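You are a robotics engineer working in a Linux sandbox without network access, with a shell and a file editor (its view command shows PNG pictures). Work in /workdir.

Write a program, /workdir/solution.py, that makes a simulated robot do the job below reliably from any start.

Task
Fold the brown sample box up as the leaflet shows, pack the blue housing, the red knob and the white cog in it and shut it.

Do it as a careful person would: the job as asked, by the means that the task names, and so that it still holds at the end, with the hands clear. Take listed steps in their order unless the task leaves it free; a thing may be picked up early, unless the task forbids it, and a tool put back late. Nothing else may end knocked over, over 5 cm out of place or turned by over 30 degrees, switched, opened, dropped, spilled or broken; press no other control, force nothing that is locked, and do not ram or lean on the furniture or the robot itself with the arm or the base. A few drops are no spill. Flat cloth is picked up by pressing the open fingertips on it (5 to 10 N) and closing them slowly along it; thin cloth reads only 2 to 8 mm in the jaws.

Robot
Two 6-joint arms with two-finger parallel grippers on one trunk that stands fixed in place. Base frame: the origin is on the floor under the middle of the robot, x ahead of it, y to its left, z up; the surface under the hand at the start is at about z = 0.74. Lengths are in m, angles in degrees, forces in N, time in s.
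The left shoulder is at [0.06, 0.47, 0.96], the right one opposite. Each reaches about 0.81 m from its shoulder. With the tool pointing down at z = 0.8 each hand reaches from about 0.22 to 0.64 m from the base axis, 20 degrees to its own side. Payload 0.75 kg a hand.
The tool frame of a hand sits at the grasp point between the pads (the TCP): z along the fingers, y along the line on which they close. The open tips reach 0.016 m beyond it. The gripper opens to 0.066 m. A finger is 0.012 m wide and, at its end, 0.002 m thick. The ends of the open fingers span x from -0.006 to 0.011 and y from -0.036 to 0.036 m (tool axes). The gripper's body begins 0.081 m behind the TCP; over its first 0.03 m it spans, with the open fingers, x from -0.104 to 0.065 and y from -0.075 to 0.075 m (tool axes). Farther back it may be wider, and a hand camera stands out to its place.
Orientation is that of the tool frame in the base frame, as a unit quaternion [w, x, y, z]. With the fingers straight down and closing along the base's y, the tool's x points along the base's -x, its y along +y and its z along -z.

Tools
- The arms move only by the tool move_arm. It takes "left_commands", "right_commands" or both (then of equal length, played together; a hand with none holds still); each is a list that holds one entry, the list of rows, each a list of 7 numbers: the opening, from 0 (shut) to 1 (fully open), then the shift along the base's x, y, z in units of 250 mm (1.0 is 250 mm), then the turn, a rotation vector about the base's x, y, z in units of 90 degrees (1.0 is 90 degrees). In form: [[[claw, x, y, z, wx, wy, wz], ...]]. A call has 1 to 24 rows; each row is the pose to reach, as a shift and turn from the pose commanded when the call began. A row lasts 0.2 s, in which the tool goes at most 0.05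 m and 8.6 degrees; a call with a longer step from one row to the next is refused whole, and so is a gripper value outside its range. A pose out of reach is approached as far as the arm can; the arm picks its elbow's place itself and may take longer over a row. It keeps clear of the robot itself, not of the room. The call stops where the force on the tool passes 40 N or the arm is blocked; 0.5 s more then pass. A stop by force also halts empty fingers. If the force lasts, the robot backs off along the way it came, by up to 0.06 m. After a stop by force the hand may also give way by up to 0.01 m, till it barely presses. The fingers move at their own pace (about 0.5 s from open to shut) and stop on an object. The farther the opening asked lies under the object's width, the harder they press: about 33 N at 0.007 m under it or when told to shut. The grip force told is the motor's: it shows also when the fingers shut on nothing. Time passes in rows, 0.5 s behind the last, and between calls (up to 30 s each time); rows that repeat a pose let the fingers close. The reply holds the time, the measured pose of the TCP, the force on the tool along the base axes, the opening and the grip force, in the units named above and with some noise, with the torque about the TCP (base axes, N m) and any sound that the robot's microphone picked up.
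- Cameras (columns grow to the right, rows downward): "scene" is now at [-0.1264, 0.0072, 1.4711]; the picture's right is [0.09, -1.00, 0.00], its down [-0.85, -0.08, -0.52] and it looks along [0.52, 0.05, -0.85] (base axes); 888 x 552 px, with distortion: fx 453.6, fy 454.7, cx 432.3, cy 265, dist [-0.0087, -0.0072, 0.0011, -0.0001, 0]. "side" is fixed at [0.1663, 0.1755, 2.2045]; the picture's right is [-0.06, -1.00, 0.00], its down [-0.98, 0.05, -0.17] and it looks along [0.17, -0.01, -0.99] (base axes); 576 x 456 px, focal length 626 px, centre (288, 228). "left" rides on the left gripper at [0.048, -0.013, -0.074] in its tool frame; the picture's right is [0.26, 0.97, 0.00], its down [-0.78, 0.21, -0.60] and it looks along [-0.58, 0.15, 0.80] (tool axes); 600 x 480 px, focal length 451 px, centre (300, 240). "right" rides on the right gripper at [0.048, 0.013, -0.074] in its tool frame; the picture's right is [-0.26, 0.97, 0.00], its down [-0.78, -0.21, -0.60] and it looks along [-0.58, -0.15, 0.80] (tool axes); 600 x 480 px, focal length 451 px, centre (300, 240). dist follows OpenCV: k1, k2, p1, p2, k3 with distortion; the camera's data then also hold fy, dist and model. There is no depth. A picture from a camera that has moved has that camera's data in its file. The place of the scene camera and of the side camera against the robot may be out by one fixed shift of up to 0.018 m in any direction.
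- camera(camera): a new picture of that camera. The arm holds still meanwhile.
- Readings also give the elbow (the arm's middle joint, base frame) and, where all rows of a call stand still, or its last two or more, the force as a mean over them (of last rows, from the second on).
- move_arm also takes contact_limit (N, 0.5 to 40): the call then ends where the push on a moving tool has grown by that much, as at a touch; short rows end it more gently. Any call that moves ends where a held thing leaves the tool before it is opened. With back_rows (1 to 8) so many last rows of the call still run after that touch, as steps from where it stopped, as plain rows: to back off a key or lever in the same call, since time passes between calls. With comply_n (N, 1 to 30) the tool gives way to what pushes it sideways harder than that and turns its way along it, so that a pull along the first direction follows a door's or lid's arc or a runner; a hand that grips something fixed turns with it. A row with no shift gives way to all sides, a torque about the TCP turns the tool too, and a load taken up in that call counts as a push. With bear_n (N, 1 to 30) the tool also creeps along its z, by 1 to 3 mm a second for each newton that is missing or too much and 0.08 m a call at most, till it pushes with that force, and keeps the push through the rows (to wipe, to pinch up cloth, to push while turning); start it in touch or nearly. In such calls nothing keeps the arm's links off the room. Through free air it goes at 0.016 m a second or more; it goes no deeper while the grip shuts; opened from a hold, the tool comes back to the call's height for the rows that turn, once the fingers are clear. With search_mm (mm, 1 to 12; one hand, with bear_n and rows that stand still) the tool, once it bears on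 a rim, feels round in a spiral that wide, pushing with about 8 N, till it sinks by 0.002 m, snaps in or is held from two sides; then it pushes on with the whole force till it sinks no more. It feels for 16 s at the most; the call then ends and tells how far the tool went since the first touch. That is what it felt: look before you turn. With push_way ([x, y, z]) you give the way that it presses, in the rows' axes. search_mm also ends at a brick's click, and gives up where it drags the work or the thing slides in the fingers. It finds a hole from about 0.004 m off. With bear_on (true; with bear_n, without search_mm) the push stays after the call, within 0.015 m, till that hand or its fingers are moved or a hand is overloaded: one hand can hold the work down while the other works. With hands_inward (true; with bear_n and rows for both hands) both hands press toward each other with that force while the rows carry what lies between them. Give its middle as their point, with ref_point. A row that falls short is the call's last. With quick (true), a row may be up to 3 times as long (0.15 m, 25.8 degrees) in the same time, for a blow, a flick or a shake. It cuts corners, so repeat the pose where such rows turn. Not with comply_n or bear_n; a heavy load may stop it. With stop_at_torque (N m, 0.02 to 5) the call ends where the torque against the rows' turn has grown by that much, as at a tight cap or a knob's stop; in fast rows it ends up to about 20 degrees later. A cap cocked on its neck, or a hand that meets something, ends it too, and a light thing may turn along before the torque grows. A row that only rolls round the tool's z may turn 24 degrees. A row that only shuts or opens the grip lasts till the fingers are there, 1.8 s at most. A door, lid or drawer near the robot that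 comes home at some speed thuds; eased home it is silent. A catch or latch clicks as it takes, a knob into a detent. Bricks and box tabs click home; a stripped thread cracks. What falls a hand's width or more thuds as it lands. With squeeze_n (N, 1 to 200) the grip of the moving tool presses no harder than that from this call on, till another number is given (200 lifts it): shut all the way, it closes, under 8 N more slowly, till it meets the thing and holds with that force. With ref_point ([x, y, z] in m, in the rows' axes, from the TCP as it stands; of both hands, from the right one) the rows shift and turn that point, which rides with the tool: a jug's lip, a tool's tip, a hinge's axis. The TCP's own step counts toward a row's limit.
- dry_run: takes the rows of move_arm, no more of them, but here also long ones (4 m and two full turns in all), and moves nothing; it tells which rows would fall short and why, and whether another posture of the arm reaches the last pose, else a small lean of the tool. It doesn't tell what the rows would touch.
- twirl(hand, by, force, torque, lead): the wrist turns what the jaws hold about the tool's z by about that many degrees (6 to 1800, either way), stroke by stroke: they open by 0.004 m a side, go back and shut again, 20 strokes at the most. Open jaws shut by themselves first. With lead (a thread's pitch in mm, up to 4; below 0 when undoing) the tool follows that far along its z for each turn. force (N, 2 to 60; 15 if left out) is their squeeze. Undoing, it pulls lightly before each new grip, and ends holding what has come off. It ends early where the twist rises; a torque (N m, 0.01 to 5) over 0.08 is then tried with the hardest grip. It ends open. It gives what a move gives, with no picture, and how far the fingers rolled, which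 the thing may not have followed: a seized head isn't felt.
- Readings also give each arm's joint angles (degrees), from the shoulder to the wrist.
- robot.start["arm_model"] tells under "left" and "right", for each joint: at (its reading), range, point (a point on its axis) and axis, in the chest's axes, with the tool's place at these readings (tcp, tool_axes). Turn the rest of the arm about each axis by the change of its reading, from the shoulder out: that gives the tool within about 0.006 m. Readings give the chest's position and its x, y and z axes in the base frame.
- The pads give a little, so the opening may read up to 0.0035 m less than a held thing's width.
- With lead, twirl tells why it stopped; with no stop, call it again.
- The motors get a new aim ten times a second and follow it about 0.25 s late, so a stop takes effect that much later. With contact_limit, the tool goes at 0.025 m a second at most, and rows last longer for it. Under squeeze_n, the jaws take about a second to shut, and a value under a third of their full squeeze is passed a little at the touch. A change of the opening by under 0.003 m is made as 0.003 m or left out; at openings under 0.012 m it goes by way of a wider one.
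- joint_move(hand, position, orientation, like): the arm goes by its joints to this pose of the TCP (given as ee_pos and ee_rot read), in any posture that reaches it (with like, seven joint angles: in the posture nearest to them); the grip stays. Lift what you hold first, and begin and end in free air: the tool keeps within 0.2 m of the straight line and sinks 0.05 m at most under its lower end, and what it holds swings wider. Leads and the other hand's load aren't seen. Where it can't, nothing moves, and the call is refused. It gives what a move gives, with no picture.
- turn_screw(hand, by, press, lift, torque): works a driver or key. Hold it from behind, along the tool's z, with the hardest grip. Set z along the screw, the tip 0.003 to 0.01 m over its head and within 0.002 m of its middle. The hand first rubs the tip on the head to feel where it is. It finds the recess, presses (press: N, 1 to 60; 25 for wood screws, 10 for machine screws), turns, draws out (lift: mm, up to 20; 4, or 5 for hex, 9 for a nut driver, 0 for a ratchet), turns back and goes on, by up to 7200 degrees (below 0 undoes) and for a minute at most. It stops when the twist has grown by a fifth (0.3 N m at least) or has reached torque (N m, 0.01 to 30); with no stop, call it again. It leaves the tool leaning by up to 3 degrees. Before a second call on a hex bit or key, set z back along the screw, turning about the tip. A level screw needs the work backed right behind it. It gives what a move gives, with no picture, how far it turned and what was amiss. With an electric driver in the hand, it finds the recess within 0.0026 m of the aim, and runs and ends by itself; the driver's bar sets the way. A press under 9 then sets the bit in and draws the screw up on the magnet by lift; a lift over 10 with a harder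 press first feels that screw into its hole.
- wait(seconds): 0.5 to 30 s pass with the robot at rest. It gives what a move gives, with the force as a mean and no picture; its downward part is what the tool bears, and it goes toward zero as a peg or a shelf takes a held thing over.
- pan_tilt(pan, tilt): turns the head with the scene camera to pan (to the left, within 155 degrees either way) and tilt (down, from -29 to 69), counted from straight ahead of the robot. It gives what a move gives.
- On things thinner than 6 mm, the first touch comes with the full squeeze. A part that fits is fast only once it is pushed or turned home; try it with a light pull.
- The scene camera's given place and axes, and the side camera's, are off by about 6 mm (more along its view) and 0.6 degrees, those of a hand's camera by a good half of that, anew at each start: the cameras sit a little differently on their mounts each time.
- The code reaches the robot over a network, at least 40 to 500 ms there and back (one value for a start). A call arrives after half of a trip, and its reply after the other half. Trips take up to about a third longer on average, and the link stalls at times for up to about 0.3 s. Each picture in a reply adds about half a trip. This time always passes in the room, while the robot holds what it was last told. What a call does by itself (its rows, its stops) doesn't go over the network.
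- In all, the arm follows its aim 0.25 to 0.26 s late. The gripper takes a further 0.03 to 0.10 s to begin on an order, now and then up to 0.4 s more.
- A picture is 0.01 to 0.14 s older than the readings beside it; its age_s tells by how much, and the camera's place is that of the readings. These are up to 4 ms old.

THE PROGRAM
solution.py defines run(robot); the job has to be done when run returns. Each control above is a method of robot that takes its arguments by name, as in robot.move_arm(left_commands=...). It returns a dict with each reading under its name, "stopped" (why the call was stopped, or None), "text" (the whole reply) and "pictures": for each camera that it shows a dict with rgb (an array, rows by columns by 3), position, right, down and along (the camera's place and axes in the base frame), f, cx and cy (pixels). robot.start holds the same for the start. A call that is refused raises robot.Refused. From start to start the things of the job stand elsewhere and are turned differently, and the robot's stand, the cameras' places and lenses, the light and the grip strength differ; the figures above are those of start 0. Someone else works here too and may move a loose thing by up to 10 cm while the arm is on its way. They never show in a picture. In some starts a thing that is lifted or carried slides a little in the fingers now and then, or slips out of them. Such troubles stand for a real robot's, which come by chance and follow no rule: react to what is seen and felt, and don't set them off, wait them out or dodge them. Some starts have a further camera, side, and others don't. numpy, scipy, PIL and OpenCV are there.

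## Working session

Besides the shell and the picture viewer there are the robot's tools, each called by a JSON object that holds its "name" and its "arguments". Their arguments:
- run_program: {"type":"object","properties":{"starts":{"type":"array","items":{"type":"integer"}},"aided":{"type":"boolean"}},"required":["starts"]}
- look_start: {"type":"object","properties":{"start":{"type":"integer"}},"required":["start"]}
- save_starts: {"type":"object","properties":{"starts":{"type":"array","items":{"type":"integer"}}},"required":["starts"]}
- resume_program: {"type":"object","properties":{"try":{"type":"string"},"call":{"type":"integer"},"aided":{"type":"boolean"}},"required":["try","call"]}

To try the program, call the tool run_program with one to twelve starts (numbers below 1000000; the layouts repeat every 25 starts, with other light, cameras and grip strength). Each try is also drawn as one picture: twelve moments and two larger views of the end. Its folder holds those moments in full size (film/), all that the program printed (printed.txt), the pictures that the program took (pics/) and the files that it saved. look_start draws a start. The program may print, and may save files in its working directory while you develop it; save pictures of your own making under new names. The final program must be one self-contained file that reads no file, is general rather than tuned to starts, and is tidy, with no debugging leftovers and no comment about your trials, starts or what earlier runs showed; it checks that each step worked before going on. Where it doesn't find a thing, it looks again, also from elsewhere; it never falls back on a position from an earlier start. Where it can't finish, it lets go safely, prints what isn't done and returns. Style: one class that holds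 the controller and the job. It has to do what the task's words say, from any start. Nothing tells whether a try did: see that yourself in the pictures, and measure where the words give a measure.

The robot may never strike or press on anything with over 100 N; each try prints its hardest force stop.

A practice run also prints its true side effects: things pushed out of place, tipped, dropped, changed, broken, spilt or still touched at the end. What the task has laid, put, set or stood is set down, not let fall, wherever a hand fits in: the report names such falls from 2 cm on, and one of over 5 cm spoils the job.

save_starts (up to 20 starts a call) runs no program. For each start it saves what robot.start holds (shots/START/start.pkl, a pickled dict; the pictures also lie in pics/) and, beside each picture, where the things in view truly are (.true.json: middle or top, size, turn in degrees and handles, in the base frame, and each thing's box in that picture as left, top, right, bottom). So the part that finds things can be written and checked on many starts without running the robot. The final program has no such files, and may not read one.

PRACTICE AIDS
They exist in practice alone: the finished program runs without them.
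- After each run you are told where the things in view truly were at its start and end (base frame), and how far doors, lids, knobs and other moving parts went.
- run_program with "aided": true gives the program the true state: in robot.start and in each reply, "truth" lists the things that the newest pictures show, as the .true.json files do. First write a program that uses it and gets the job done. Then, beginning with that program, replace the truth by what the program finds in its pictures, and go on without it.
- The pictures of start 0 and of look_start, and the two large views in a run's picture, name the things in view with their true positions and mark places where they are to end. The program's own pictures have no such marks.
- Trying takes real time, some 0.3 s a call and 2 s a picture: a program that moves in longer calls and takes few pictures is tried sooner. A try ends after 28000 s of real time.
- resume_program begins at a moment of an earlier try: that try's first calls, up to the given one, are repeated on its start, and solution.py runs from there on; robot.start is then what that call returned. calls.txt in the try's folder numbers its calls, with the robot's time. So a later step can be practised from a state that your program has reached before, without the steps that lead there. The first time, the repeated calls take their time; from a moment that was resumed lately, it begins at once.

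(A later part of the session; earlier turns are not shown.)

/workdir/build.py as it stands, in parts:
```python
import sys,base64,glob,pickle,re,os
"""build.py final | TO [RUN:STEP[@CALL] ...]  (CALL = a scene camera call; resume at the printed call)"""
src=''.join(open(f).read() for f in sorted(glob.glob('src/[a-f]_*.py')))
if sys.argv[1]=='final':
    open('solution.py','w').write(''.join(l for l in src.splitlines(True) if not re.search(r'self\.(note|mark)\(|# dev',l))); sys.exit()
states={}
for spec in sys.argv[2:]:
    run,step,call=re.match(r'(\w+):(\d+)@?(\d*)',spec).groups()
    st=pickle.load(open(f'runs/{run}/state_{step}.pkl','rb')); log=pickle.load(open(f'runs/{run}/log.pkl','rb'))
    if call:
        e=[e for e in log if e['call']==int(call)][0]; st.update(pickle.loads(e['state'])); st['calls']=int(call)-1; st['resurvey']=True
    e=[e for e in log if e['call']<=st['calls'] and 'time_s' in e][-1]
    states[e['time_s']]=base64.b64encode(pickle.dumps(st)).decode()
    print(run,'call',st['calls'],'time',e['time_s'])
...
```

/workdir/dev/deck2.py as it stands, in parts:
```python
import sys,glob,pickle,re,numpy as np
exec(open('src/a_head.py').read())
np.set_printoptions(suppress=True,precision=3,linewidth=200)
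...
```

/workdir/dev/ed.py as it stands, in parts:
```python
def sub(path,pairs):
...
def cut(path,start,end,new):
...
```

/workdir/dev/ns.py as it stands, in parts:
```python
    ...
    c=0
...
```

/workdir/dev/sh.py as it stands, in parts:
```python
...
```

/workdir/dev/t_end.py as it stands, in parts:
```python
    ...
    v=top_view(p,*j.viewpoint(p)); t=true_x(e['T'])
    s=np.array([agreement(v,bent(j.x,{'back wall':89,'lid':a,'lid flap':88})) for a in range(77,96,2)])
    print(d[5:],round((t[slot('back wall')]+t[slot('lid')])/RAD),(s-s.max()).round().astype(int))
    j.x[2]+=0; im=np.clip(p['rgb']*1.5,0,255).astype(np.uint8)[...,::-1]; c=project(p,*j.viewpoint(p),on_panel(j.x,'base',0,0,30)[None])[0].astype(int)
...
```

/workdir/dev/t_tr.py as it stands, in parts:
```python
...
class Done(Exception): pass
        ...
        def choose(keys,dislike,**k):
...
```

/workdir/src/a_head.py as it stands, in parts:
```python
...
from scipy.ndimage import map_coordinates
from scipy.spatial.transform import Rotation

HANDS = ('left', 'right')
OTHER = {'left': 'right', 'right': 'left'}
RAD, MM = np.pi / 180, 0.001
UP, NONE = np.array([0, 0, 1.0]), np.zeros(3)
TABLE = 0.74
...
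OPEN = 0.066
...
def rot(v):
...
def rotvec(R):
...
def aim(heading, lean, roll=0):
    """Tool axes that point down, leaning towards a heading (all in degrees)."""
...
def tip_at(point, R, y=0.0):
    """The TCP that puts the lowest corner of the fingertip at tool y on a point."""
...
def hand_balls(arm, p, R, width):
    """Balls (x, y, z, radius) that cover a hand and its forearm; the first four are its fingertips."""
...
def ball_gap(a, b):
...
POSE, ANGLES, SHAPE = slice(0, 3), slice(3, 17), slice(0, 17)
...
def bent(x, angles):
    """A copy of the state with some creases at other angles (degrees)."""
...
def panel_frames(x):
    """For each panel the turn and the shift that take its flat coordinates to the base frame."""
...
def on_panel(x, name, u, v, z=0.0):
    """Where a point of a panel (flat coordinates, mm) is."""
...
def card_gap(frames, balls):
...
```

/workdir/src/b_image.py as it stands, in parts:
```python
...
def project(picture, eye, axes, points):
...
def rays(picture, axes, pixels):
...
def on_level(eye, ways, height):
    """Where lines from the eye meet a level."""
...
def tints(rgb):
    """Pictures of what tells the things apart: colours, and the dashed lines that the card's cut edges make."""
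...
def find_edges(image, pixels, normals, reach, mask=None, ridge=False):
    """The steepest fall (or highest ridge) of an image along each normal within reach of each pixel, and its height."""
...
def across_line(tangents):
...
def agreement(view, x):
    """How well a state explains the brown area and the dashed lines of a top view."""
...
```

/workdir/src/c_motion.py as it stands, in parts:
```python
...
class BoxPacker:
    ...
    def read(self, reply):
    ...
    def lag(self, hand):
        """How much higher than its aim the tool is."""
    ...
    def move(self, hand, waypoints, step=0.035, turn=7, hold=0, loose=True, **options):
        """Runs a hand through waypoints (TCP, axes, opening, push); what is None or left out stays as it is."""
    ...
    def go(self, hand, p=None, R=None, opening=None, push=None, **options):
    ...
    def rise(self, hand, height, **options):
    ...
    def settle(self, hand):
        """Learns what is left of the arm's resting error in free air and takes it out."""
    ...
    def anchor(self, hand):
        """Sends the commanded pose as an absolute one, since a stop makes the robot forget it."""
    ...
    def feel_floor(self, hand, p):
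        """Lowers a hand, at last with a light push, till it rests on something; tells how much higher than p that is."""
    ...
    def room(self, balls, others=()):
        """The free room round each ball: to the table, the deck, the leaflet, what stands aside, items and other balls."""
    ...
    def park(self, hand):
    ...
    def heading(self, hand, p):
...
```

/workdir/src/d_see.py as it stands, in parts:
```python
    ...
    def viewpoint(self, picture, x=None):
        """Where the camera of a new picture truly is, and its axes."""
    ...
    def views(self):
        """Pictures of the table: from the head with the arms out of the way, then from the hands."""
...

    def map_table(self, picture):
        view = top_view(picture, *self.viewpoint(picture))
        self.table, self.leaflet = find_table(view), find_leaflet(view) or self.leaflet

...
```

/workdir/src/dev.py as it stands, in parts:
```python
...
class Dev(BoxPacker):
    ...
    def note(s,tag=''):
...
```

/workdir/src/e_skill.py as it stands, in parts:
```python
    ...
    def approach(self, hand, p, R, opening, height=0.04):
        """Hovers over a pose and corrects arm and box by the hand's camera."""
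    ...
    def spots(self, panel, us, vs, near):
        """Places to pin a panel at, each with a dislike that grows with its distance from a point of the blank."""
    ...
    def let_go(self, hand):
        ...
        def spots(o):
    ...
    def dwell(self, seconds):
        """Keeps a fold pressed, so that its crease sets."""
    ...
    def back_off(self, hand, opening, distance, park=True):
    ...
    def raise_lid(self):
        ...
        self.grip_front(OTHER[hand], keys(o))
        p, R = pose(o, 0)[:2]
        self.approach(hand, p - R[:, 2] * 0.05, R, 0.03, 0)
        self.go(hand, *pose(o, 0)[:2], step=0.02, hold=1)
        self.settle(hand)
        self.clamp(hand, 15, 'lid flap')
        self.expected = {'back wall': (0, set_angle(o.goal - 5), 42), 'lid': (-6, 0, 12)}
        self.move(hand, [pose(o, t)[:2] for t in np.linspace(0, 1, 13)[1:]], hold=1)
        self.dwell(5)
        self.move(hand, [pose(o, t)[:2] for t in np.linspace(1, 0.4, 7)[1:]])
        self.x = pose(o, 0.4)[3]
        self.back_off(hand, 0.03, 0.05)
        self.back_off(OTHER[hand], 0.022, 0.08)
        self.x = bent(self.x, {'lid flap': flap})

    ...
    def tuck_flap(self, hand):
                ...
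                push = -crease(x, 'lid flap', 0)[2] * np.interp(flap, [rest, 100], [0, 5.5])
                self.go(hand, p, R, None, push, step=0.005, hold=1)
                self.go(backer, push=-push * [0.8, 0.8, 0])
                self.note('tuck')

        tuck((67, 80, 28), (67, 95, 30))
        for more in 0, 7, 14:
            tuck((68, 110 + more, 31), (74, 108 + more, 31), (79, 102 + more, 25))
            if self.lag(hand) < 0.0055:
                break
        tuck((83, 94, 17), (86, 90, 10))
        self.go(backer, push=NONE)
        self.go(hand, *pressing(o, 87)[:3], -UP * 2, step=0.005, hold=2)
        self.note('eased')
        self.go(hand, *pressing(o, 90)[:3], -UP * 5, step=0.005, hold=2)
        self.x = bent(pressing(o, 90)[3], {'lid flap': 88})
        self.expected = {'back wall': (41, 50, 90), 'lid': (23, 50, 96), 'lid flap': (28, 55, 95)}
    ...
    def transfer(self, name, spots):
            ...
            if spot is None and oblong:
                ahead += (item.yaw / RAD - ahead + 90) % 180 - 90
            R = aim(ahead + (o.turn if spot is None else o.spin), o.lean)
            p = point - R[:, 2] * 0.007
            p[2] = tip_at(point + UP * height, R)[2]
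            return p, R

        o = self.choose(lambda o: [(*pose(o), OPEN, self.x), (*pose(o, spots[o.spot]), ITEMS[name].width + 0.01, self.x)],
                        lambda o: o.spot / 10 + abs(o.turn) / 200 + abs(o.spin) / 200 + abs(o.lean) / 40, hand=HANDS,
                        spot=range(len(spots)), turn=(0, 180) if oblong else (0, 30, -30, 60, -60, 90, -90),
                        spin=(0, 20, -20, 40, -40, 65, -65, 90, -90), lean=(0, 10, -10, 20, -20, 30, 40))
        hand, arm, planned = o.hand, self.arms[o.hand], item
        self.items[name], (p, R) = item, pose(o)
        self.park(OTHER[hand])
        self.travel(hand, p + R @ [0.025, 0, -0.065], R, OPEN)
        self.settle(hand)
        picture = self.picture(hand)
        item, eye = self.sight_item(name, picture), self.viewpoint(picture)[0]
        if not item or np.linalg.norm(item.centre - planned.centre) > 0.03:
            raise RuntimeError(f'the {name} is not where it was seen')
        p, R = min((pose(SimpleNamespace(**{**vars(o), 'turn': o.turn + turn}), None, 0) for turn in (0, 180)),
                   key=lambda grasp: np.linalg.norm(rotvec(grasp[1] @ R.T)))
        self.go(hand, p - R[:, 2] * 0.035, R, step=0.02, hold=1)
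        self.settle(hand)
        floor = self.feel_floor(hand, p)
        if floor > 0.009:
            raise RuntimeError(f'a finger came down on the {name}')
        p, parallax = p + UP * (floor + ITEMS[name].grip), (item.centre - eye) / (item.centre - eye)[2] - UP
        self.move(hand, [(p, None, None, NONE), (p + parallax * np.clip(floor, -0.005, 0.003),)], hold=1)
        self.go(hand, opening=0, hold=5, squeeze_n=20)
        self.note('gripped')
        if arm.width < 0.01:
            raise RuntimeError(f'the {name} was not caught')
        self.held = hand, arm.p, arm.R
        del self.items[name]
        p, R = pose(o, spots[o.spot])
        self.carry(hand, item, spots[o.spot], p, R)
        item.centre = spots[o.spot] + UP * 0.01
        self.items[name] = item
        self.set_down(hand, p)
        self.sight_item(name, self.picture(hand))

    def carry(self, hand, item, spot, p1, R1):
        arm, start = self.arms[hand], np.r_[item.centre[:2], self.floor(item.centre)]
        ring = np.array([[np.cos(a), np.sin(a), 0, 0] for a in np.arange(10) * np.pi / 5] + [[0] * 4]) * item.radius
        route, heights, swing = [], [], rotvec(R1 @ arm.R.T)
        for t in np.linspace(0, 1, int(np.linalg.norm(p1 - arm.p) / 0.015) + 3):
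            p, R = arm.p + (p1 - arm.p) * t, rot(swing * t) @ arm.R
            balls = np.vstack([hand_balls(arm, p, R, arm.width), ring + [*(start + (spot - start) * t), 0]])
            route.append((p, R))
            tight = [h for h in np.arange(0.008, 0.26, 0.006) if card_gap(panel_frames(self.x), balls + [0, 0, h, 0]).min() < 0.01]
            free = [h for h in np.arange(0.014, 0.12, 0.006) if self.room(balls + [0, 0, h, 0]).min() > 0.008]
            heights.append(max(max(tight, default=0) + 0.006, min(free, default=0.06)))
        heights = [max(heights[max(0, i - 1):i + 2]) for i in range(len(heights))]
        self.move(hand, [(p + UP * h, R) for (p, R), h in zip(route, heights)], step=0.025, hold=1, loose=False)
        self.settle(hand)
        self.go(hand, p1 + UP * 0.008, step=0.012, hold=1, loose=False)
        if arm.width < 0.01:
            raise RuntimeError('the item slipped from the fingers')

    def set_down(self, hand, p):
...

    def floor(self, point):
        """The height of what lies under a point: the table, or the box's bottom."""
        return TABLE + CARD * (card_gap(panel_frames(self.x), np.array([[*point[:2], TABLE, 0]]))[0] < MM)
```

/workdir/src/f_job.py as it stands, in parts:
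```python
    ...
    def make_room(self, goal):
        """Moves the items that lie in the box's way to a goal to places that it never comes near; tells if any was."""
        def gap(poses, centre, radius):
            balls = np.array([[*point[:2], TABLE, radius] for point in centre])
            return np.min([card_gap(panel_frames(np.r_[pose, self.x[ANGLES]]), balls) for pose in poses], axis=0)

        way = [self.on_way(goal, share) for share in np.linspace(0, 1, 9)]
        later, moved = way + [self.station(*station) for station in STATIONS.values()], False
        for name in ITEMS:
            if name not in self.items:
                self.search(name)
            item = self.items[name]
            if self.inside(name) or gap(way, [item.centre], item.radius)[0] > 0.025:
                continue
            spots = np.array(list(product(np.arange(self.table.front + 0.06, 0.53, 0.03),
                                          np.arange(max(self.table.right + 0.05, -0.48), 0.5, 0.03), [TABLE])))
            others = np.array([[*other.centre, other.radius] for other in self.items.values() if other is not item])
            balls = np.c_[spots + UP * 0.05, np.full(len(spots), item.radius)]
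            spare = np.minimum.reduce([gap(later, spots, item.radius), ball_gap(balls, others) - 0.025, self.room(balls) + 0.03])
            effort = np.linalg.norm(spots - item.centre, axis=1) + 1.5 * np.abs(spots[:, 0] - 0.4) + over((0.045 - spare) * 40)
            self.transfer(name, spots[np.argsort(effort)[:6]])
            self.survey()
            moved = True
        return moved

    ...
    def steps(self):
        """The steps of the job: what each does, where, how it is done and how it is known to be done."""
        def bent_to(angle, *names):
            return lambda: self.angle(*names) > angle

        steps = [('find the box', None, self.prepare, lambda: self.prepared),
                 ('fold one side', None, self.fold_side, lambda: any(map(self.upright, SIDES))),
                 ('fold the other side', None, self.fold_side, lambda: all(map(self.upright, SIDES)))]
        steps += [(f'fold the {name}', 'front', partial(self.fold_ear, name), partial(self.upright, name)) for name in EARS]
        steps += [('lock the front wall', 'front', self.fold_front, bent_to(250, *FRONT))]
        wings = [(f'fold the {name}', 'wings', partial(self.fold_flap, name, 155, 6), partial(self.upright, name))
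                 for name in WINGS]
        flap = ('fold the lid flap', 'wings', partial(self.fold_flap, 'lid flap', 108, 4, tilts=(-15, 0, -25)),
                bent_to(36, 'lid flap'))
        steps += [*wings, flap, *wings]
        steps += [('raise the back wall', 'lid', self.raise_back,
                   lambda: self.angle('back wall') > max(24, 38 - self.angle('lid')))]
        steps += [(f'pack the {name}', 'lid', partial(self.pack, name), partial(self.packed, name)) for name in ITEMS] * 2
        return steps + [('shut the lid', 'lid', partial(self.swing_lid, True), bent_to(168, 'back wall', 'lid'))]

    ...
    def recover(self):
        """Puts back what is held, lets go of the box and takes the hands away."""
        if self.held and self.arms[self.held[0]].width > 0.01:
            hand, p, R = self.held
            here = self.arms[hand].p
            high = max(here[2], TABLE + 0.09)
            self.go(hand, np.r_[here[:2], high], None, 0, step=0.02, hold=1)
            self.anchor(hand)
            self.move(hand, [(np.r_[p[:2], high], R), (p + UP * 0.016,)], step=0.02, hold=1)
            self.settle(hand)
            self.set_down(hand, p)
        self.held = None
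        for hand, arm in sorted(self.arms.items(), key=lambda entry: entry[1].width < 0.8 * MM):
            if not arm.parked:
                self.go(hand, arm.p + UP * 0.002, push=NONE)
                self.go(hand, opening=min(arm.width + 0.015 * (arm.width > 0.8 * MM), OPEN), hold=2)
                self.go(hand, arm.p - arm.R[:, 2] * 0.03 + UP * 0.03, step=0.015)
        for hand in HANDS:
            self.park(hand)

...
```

```bash
cd /workdir && python3 - <<'E'
exec(open('/workdir/dev/ed.py').read())
sub('e_skill.py',[("if self.lag(hand) < 0.0055:","if self.lag(hand) < 0.0078:"),
("""        self.dwell(5)
        self.let_go(hand)
        self.note('free')
        self.back_off(backer, 0, 0.04)
        self.park(hand)
""","""        self.dwell(30)
        self.let_go(hand)
        self.note('free')
        self.back_off(backer, 0, 0.04)
        self.park(hand)

    def press_lid(self):
        \"\"\"Presses a lid that is tucked in, but stands proud, down between the walls.\"\"\"
        def pose(o):
            point = on_panel(self.x, 'base', 0, -25, 52)
            R = aim(self.heading(o.hand, point), o.lean)
            return tip_at(point, R), R, 0.04

        o = self.choose(lambda o: [(*pose(o), self.x)], lambda o: o.lean / 40, hand=HANDS, lean=(0, 15, 30))
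        self.approach(o.hand, *pose(o), 0.06)
        self.move(o.hand, [pose(o), (None, None, None, -UP * 6)], step=0.008, hold=2)
        self.dwell(60)
        self.let_go(o.hand)
"""),
("""                        lambda o: o.spot / 10 + abs(o.turn) / 200 + abs(o.spin) / 200 + abs(o.lean) / 40, hand=HANDS,
                        spot=range(len(spots)), turn""","""                        lambda o: o.spot / 10 + abs(o.turn) / 200 + abs(o.spin) / 200 + abs(o.lean) / 40, touching=0.004,
                        hand=HANDS, spot=range(len(spots)), turn"""),
("""        if not item or np.linalg.norm(item.centre - planned.centre) > 0.03:
""","""        if not item or np.linalg.norm(item.centre - planned.centre) > 0.03:
            del self.items[name]
"""),
("""        self.held = hand, arm.p, arm.R
        del self.items[name]
        p, R = pose(o, spots[o.spot])
        self.carry(hand, item, spots[o.spot], p, R)
        item.centre = spots[o.spot] + UP * 0.01
        self.items[name] = item
        self.set_down(hand, p)
        self.sight_item""","""        self.held = hand, item.radius, arm.p, arm.R
        del self.items[name]
        self.carry(hand, item.radius, *pose(o, spots[o.spot]), 0.018)
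        item.centre = spots[o.spot] + UP * 0.01
        self.items[name] = item
        self.sight_item""")])
cut('e_skill.py','    def carry(','    def floor(','''    def carry(self, hand, radius, goal, axes, tolerance=np.inf):
        """Takes a held item to a pose, as low as things allow, and lets go once it rests there."""
        arm, frames = self.arms[hand], panel_frames(self.x)
        start, swing = np.r_[arm.p[:2], min(arm.p[2], goal[2] + 0.005)], rotvec(axes @ arm.R.T)
        ring = np.array([[np.cos(a), np.sin(a), 0, 0] for a in np.arange(10) * np.pi / 5] + [[0] * 4]) * radius
        route, heights = [], []
        for t in np.linspace(0, 1, int(np.linalg.norm(goal - start) / 0.015) + 3):
            p, R = start + (goal - start) * t, rot(swing * t) @ arm.R
            balls = np.vstack([hand_balls(arm, p, R, arm.width), ring + [*(p + R[:, 2] * 0.007)[:2], TABLE, 0]])
            route.append((p, R))
            tight = [h for h in np.arange(0.008, 0.26, 0.006) if card_gap(frames, balls + [0, 0, h, 0]).min() < 0.01]
            free = [h for h in np.arange(0.014, 0.12, 0.006) if self.room(balls + [0, 0, h, 0]).min() > 0.008]
            heights.append(max(1.12 * max(tight, default=0) + 0.004, min(free, default=0.06)))
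        heights = [max(heights[max(0, i - 1):i + 2]) for i in range(len(heights))]
        self.move(hand, [(p + UP * h, R) for (p, R), h in zip(route, heights)], step=0.025, hold=1, loose=False)
        self.settle(hand)
        self.go(hand, goal + UP * 0.008, step=0.012, hold=1, loose=False)
        if arm.width < 0.01:
            raise RuntimeError('the item slipped from the fingers')
        height = self.feel_floor(hand, goal)
        if height > tolerance:
            raise RuntimeError('the item came down on something')
        self.go(hand, goal + UP * (height + MM), push=NONE, hold=1)
        self.note('set down')
        self.go(hand, opening=min(OPEN, arm.width + 0.01), hold=2)
        self.held = None
        self.rise(hand, 0.07, step=0.025)

''')
cut('f_job.py',"            hand, p, R = self.held\n","        self.held = None\n","""            hand = self.held[0]
            self.go(hand, self.arms[hand].p + UP * 0.03, None, 0, NONE, step=0.02, hold=1)
            self.anchor(hand)
            self.carry(*self.held)
""")
sub('f_job.py',[("""        def gap(poses, centre, radius):
            balls = np.array([[*point[:2], TABLE, radius] for point in centre])
            return np.min([card_gap(panel_frames(np.r_[pose, self.x[ANGLES]]), balls) for pose in poses], axis=0)
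""","""        def gap(poses, x, centres, radius):
            balls = np.array([[*point[:2], TABLE, radius] for point in centres])
            return np.min([card_gap(panel_frames(np.r_[pose, x[ANGLES]]), balls) for pose in poses], axis=0)
"""),("gap(way, [item.centre]","gap(way, self.x, [item.centre]"),
("""np.minimum.reduce([gap(later, spots, item.radius), ball_gap(balls, others) - 0.025, self.room(balls) + 0.03])""",
"""np.minimum.reduce([gap(later, bent(self.x, {'back wall': 0, 'lid': 0}), spots, item.radius),
                                       ball_gap(balls, others) - 0.025, self.room(balls) + 0.03])"""),
("""bent_to(168, 'back wall', 'lid'))]""","""bent_to(168, 'back wall', 'lid')),
                        ('press the lid home', None, self.press_lid, self.lid_is_level)]""")])
sub('d_see.py',[("    def map_table(","""    def lid_is_level(self):
        \"\"\"Whether the shut box's far outline runs along its near one; a lid that stands proud slants it.\"\"\"
        picture, far, slopes = next(self.views()), np.sign(np.cos(self.x[2])), []
        eye, axes = self.viewpoint(picture)
        for side, height in (far, 53), (-far, 0):
            line = np.array([on_panel(self.x, 'base', 93 * side, v, height) for v in range(-60, 21, 3)])
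            pixels = project(picture, eye, axes, line)
            normals = across_line(np.gradient(pixels, axis=0)) * -side
            found = find_edges(tints(picture['rgb']).brown, pixels, normals, 9)[0]
            points = on_level(eye, rays(picture, axes, found), TABLE)
            slopes.append(theilslopes(points[:, 0], points[:, 1])[0])
        self.slant = (slopes[0] - slopes[1]) / RAD  # dev
        self.note(f'slant {self.slant:.1f}')
        return abs(slopes[0] - slopes[1]) < 2 * RAD

    def map_table(""")])
sub('a_head.py',[("from scipy.spatial.transform import Rotation\n","from scipy.spatial.transform import Rotation\nfrom scipy.stats import theilslopes\n")])
s=open('dev/t_end.py').read()
s=s.replace("    s=np.array([agreement(v,bent(j.x,{'back wall':89,'lid':a,'lid flap':88})) for a in range(77,96,2)])\n","    j.views=lambda: iter([p]); j.note=lambda *a:0; j.lid_is_level()\n").replace(",(s-s.max()).round().astype(int))",",round(j.slant,1),end='; ')")
open('dev/t_end.py','w').write(s)
E
python3 dev/t_end.py 074 075 076 079 083
```

```text
075_start27 181 -0.8; 075_start28 180 0.5; 075_start31 179 -0.2; 075_start55 180 -0.4; 075_start59 182 2.6; 076_start30 180 0.6; 076_start32 181 1.3; 076_start34 182 0.4; 076_start51 178 -1.8; 076_start53 182 0.7; 076_start54 182 0.8; 076_start57 181 0.6; 076_start58 181 0.7; 076_start60 181 0.9; 079_start56 182 1.6; 079_start61 181 0.0; 079_start62 180 0.3; 079_start75 181 1.0; 079_start77 182 -1.1; 079_start78 181 -1.4; 079_start81 181 0.1; 079_start84 182 -0.0; 079_start86 181 -0.3; 083_start100 182 -0.8; 083_start102 181 -0.1; 083_start104 182 0.3; 083_start105 182 0.9; 083_start108 174 -4.8; 083_start110 180 -0.7; 
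```

```bash
cd /workdir && python3 - <<'E'
exec(open('/workdir/dev/ed.py').read())
sub('d_see.py',[("range(-60, 21, 3)","range(-64, 51, 2)"),("self.slant = (slopes[0] - slopes[1]) / RAD","self.slant = (slopes[1] - slopes[0]) * far / RAD"),("return abs(slopes[0] - slopes[1]) < 2 * RAD","return (slopes[1] - slopes[0]) * far < 2.2 * RAD")])
E
python3 dev/t_end.py 075 076 079 083; python3 build.py 99 083_start108:20@853 083_start107:14
```

```text
075_start27 181 -0.4; 075_start28 180 0.0; 075_start31 179 0.1; 075_start55 180 -0.0; 075_start59 182 1.5; 076_start30 180 1.3; 076_start32 181 -1.0; 076_start34 182 0.6; 076_start51 178 1.7; 076_start53 182 -0.3; 076_start54 182 -0.4; 076_start57 181 -0.2; 076_start58 181 -0.4; 076_start60 181 -1.0; 079_start56 182 0.9; 079_start61 181 0.2; 079_start62 180 -0.0; 079_start75 181 -0.7; 079_start77 182 -0.1; 079_start78 181 -0.1; 079_start81 181 0.2; 079_start84 182 -0.1; 079_start86 181 0.5; 083_start100 182 0.9; 083_start102 181 -0.1; 083_start104 182 -0.2; 083_start105 182 1.0; 083_start108 174 4.8; 083_start110 180 0.2; 083_start108 call 852 time 1554.7
083_start107 call 720 time 1354.0
```

{"name": "resume_program", "arguments": {"try": "083_start108", "call": 852, "aided": true}}

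```text
start 108: the program ran to its end; ended at 1562 s after 6 calls; force stops 0; side effects: none; picture: runs/085_start108/film.png
truly, at the start (base frame, m): brown sample box middle [0.338, -0.052, 0.741], turned 21.0 degrees; blue housing middle [0.426, 0.357, 0.75], turned -70.0 degrees; brown sample box inside top [0.337, -0.051, 0.743], turned 21.0 degrees; red knob middle [0.426, -0.307, 0.75], turned -67.0 degrees; white cog middle [0.389, -0.455, 0.75], turned 59.0 degrees; brown sample box back wall middle [0.298, 0.049, 0.741], turned to -0.0 degrees (shut 90.0, open 0.0); brown sample box right back ear middle [0.409, 0.091, 0.741], turned to 0.0 degrees (shut 90.0, open 0.0); brown sample box lid middle [0.261, 0.144, 0.741], turned to -0.0 degrees (shut 90.0, open 0.0); brown sample box right lid wing middle [0.36, 0.187, 0.741], turned to 0.0 degrees (shut 90.0, open 0.0); brown sample box right side middle [0.448, -0.009, 0.741], turned to -0.0 degrees (shut 90.0, open 0.0); brown sample box inner wall middle [0.399, -0.208, 0.741], turned to -0.0 degrees (shut 90.0, open 0.0); brown sample box wall top middle [0.388, -0.181, 0.741], turned to -0.0 degrees (shut 90.0, open 0.0); brown sample box left front ear middle [0.267, -0.195, 0.741], turned to -0.0 degrees (shut 90.0, open 0.0); brown sample box front wall middle [0.377, -0.153, 0.741], turned to -0.0 degrees (shut 90.0, open 0.0); brown sample box left back ear middle [0.189, 0.005, 0.741], turned to 0.0 degrees (shut 90.0, open 0.0); brown sample box left lid wing middle [0.16, 0.109, 0.741], turned to 0.0 degrees (shut 90.0, open 0.0)
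truly, at the end (base frame, m): brown sample box middle [0.385, -0.056, 0.741], turned -2.0 degrees; blue housing middle [0.381, -0.017, 0.753], turned -54.0 degrees; brown sample box inside top [0.385, -0.054, 0.743], turned -2.0 degrees; red knob middle [0.425, -0.083, 0.753], turned -42.0 degrees; white cog middle [0.34, -0.084, 0.753], turned 112.0 degrees; brown sample box lid middle [0.385, -0.048, 0.802], turned to 87.0 degrees (shut 90.0, open 0.0); brown sample box wall top middle [0.383, -0.134, 0.795], turned to 82.2 degrees (shut 90.0, open 0.0); brown sample box lid flap middle [0.383, -0.125, 0.788], turned to 91.2 degrees (shut 90.0, open 0.0); brown sample box inner wall middle [0.383, -0.13, 0.769], turned to 96.9 degrees (shut 90.0, open 0.0); brown sample box right lid wing middle [0.467, -0.055, 0.783], turned to 102.1 degrees (shut 90.0, open 0.0); brown sample box front wall middle [0.382, -0.137, 0.768], turned to 89.5 degrees (shut 90.0, open 0.0); brown sample box left lid wing middle [0.301, -0.051, 0.782], turned to 98.1 degrees (shut 90.0, open 0.0); brown sample box right front ear middle [0.445, -0.136, 0.768], turned to 89.6 degrees (shut 90.0, open 0.0); brown sample box right side middle [0.476, -0.058, 0.768], turned to 90.0 degrees (shut 90.0, open 0.0); brown sample box left front ear middle [0.32, -0.132, 0.768], turned to 89.6 degrees (shut 90.0, open 0.0); brown sample box left side middle [0.293, -0.053, 0.768], turned to 89.2 degrees (shut 90.0, open 0.0)
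truly, parts that move: brown sample box back wall turns from 90 (shut) to 0 (open) degrees: -0 at the start, -1.1 to 90.5 on the way, 87.2 at the end; brown sample box right back ear turns from 90 (shut) to 0 (open) degrees: 0 at the start, -75.1 to 149 on the way, 89.5 at the end; brown sample box lid turns from 90 (shut) to 0 (open) degrees: -0 at the start, -0.5 to 89.1 on the way, 87 at the end; brown sample box right lid wing turns from 90 (shut) to 0 (open) degrees: 0 at the start, 0 to 172 on the way, 102.1 at the end; brown sample box right side turns from 90 (shut) to 0 (open) degrees: -0 at the start, -0 to 159.9 on the way, 90 at the end; brown sample box inner wall turns from 90 (shut) to 0 (open) degrees: -0 at the start, -0 to 115.2 on the way, 96.9 at the end; brown sample box wall top turns from 90 (shut) to 0 (open) degrees: -0 at the start, -0 to 97.7 on the way, 82.2 at the end; brown sample box left front ear turns from 90 (shut) to 0 (open) degrees: -0 at the start, -72.2 to 144.6 on the way, 89.6 at the end
```

{"name": "resume_program", "arguments": {"try": "083_start107", "call": 720, "aided": true}}

```text
start 107: the program ran to its end; ended at 1359 s after 5 calls; force stops 0; side effects: none; picture: runs/086_start107/film.png
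truly, at the start (base frame, m): brown sample box middle [0.368, 0.075, 0.741], turned 16.0 degrees; blue housing middle [0.308, 0.486, 0.75], turned 42.0 degrees; brown sample box inside top [0.367, 0.077, 0.743], turned 16.0 degrees; red knob middle [0.38, -0.238, 0.75], turned -160.0 degrees; white cog middle [0.311, -0.189, 0.75], turned 61.0 degrees; brown sample box left front ear middle [0.285, -0.061, 0.741], turned to -0.0 degrees (shut 90.0, open 0.0); brown sample box back wall middle [0.337, 0.179, 0.741], turned to -0.0 degrees (shut 90.0, open 0.0); brown sample box lid middle [0.308, 0.278, 0.741], turned to 0.0 degrees (shut 90.0, open 0.0); brown sample box right back ear middle [0.451, 0.211, 0.741], turned to 0.0 degrees (shut 90.0, open 0.0); brown sample box left side middle [0.254, 0.042, 0.741], turned to 0.0 degrees (shut 90.0, open 0.0); brown sample box right lid wing middle [0.411, 0.311, 0.741], turned to 0.0 degrees (shut 90.0, open 0.0); brown sample box front wall middle [0.398, -0.029, 0.741], turned to -0.0 degrees (shut 90.0, open 0.0); brown sample box wall top middle [0.406, -0.058, 0.741], turned to -0.0 degrees (shut 90.0, open 0.0); brown sample box inner wall middle [0.415, -0.086, 0.741], turned to -0.0 degrees (shut 90.0, open 0.0); brown sample box left back ear middle [0.224, 0.145, 0.741], turned to 0.0 degrees (shut 90.0, open 0.0); brown sample box left lid wing middle [0.204, 0.251, 0.741], turned to 0.0 degrees (shut 90.0, open 0.0)
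truly, at the end (base frame, m): brown sample box middle [0.384, -0.027, 0.741], turned -1.0 degrees; blue housing middle [0.308, 0.486, 0.75], turned 42.0 degrees; brown sample box inside top [0.384, -0.025, 0.743], turned -1.0 degrees; red knob middle [0.505, -0.391, 0.75], turned 162.0 degrees; white cog middle [0.387, -0.42, 0.75], turned 23.0 degrees; trimmed frame middle [0.417, -0.626, 0.815], turned 179.0 degrees; spacer tube middle [0.225, -0.657, 0.828], turned -90.0 degrees; brown sample box lid flap middle [0.389, 0.197, 0.909], turned to 51.2 degrees (shut 90.0, open 0.0); trimmed frame middle [0.401, -0.694, 0.815], turned -1.0 degrees; spacer tube middle [0.225, -0.717, 0.828], turned -90.0 degrees; brown sample box left lid wing middle [0.305, 0.138, 0.848], turned to 101.5 degrees (shut 90.0, open 0.0); brown sample box lid middle [0.388, 0.148, 0.832], turned to 5.5 degrees (shut 90.0, open 0.0); peg board middle [0.225, -0.687, 0.76], turned -90.0 degrees; brown sample box right lid wing middle [0.47, 0.133, 0.848], turned to 102.3 degrees (shut 90.0, open 0.0); trimmed frame middle [0.419, -0.762, 0.815], turned -179.0 degrees; brown sample box wall top middle [0.382, -0.105, 0.795], turned to 78.7 degrees (shut 90.0, open 0.0)
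truly, parts that move: brown sample box left front ear turns from 90 (shut) to 0 (open) degrees: -0 at the start, -72.4 to 145.5 on the way, 89.6 at the end; brown sample box back wall turns from 90 (shut) to 0 (open) degrees: -0 at the start, -0.9 to 90.5 on the way, 40.9 at the end; brown sample box lid turns from 90 (shut) to 0 (open) degrees: 0 at the start, -0.7 to 17.7 on the way, 5.5 at the end; brown sample box right back ear turns from 90 (shut) to 0 (open) degrees: 0 at the start, -72.5 to 149.8 on the way, 88.4 at the end; brown sample box left side turns from 90 (shut) to 0 (open) degrees: 0 at the start, 0 to 159 on the way, 89.8 at the end; brown sample box right lid wing turns from 90 (shut) to 0 (open) degrees: 0 at the start, 0 to 172 on the way, 102.3 at the end; brown sample box front wall turns from 90 (shut) to 0 (open) degrees: -0 at the start, -0 to 90.5 on the way, 89.6 at the end; brown sample box wall top turns from 90 (shut) to 0 (open) degrees: -0 at the start, -0 to 98 on the way, 78.7 at the end
```

```bash
cd /workdir && cat runs/084*/notes.txt | grep -v item | cut -c1-170; python3 dev/ns.py 085_start107 | cut -c1-150; python3 dev/sh.py 085; tail -3 runs/085*/notes.txt
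```

```text
[854] slant 4.5 @385,-56,-2 
PRINT AttributeError("'types.SimpleNamespace' object has no attribute 'gain'") [('w', 1956), ('press_lid', 1583), ('approach', 1041), ('picture', 668)]
[858] fail r:e3,1,2 F-9,-11,-0 w40 lid=87 @385,-56,-2 cat: 'runs/084*/notes.txt': No such file or directory
Traceback (most recent call last):
  File "/workdir/dev/ns.py", line 3, in <module>
    L=open(glob.glob(f'/workdir/runs/{sys.argv[1]}/notes.txt')[0]).read().split('\n')
           ~~~~~~~~~~~~~~~~~~~~~~~~~~~~~~~~~~~~~~~~~~~~~~~~~~~^^^
IndexError: list index out of range
```

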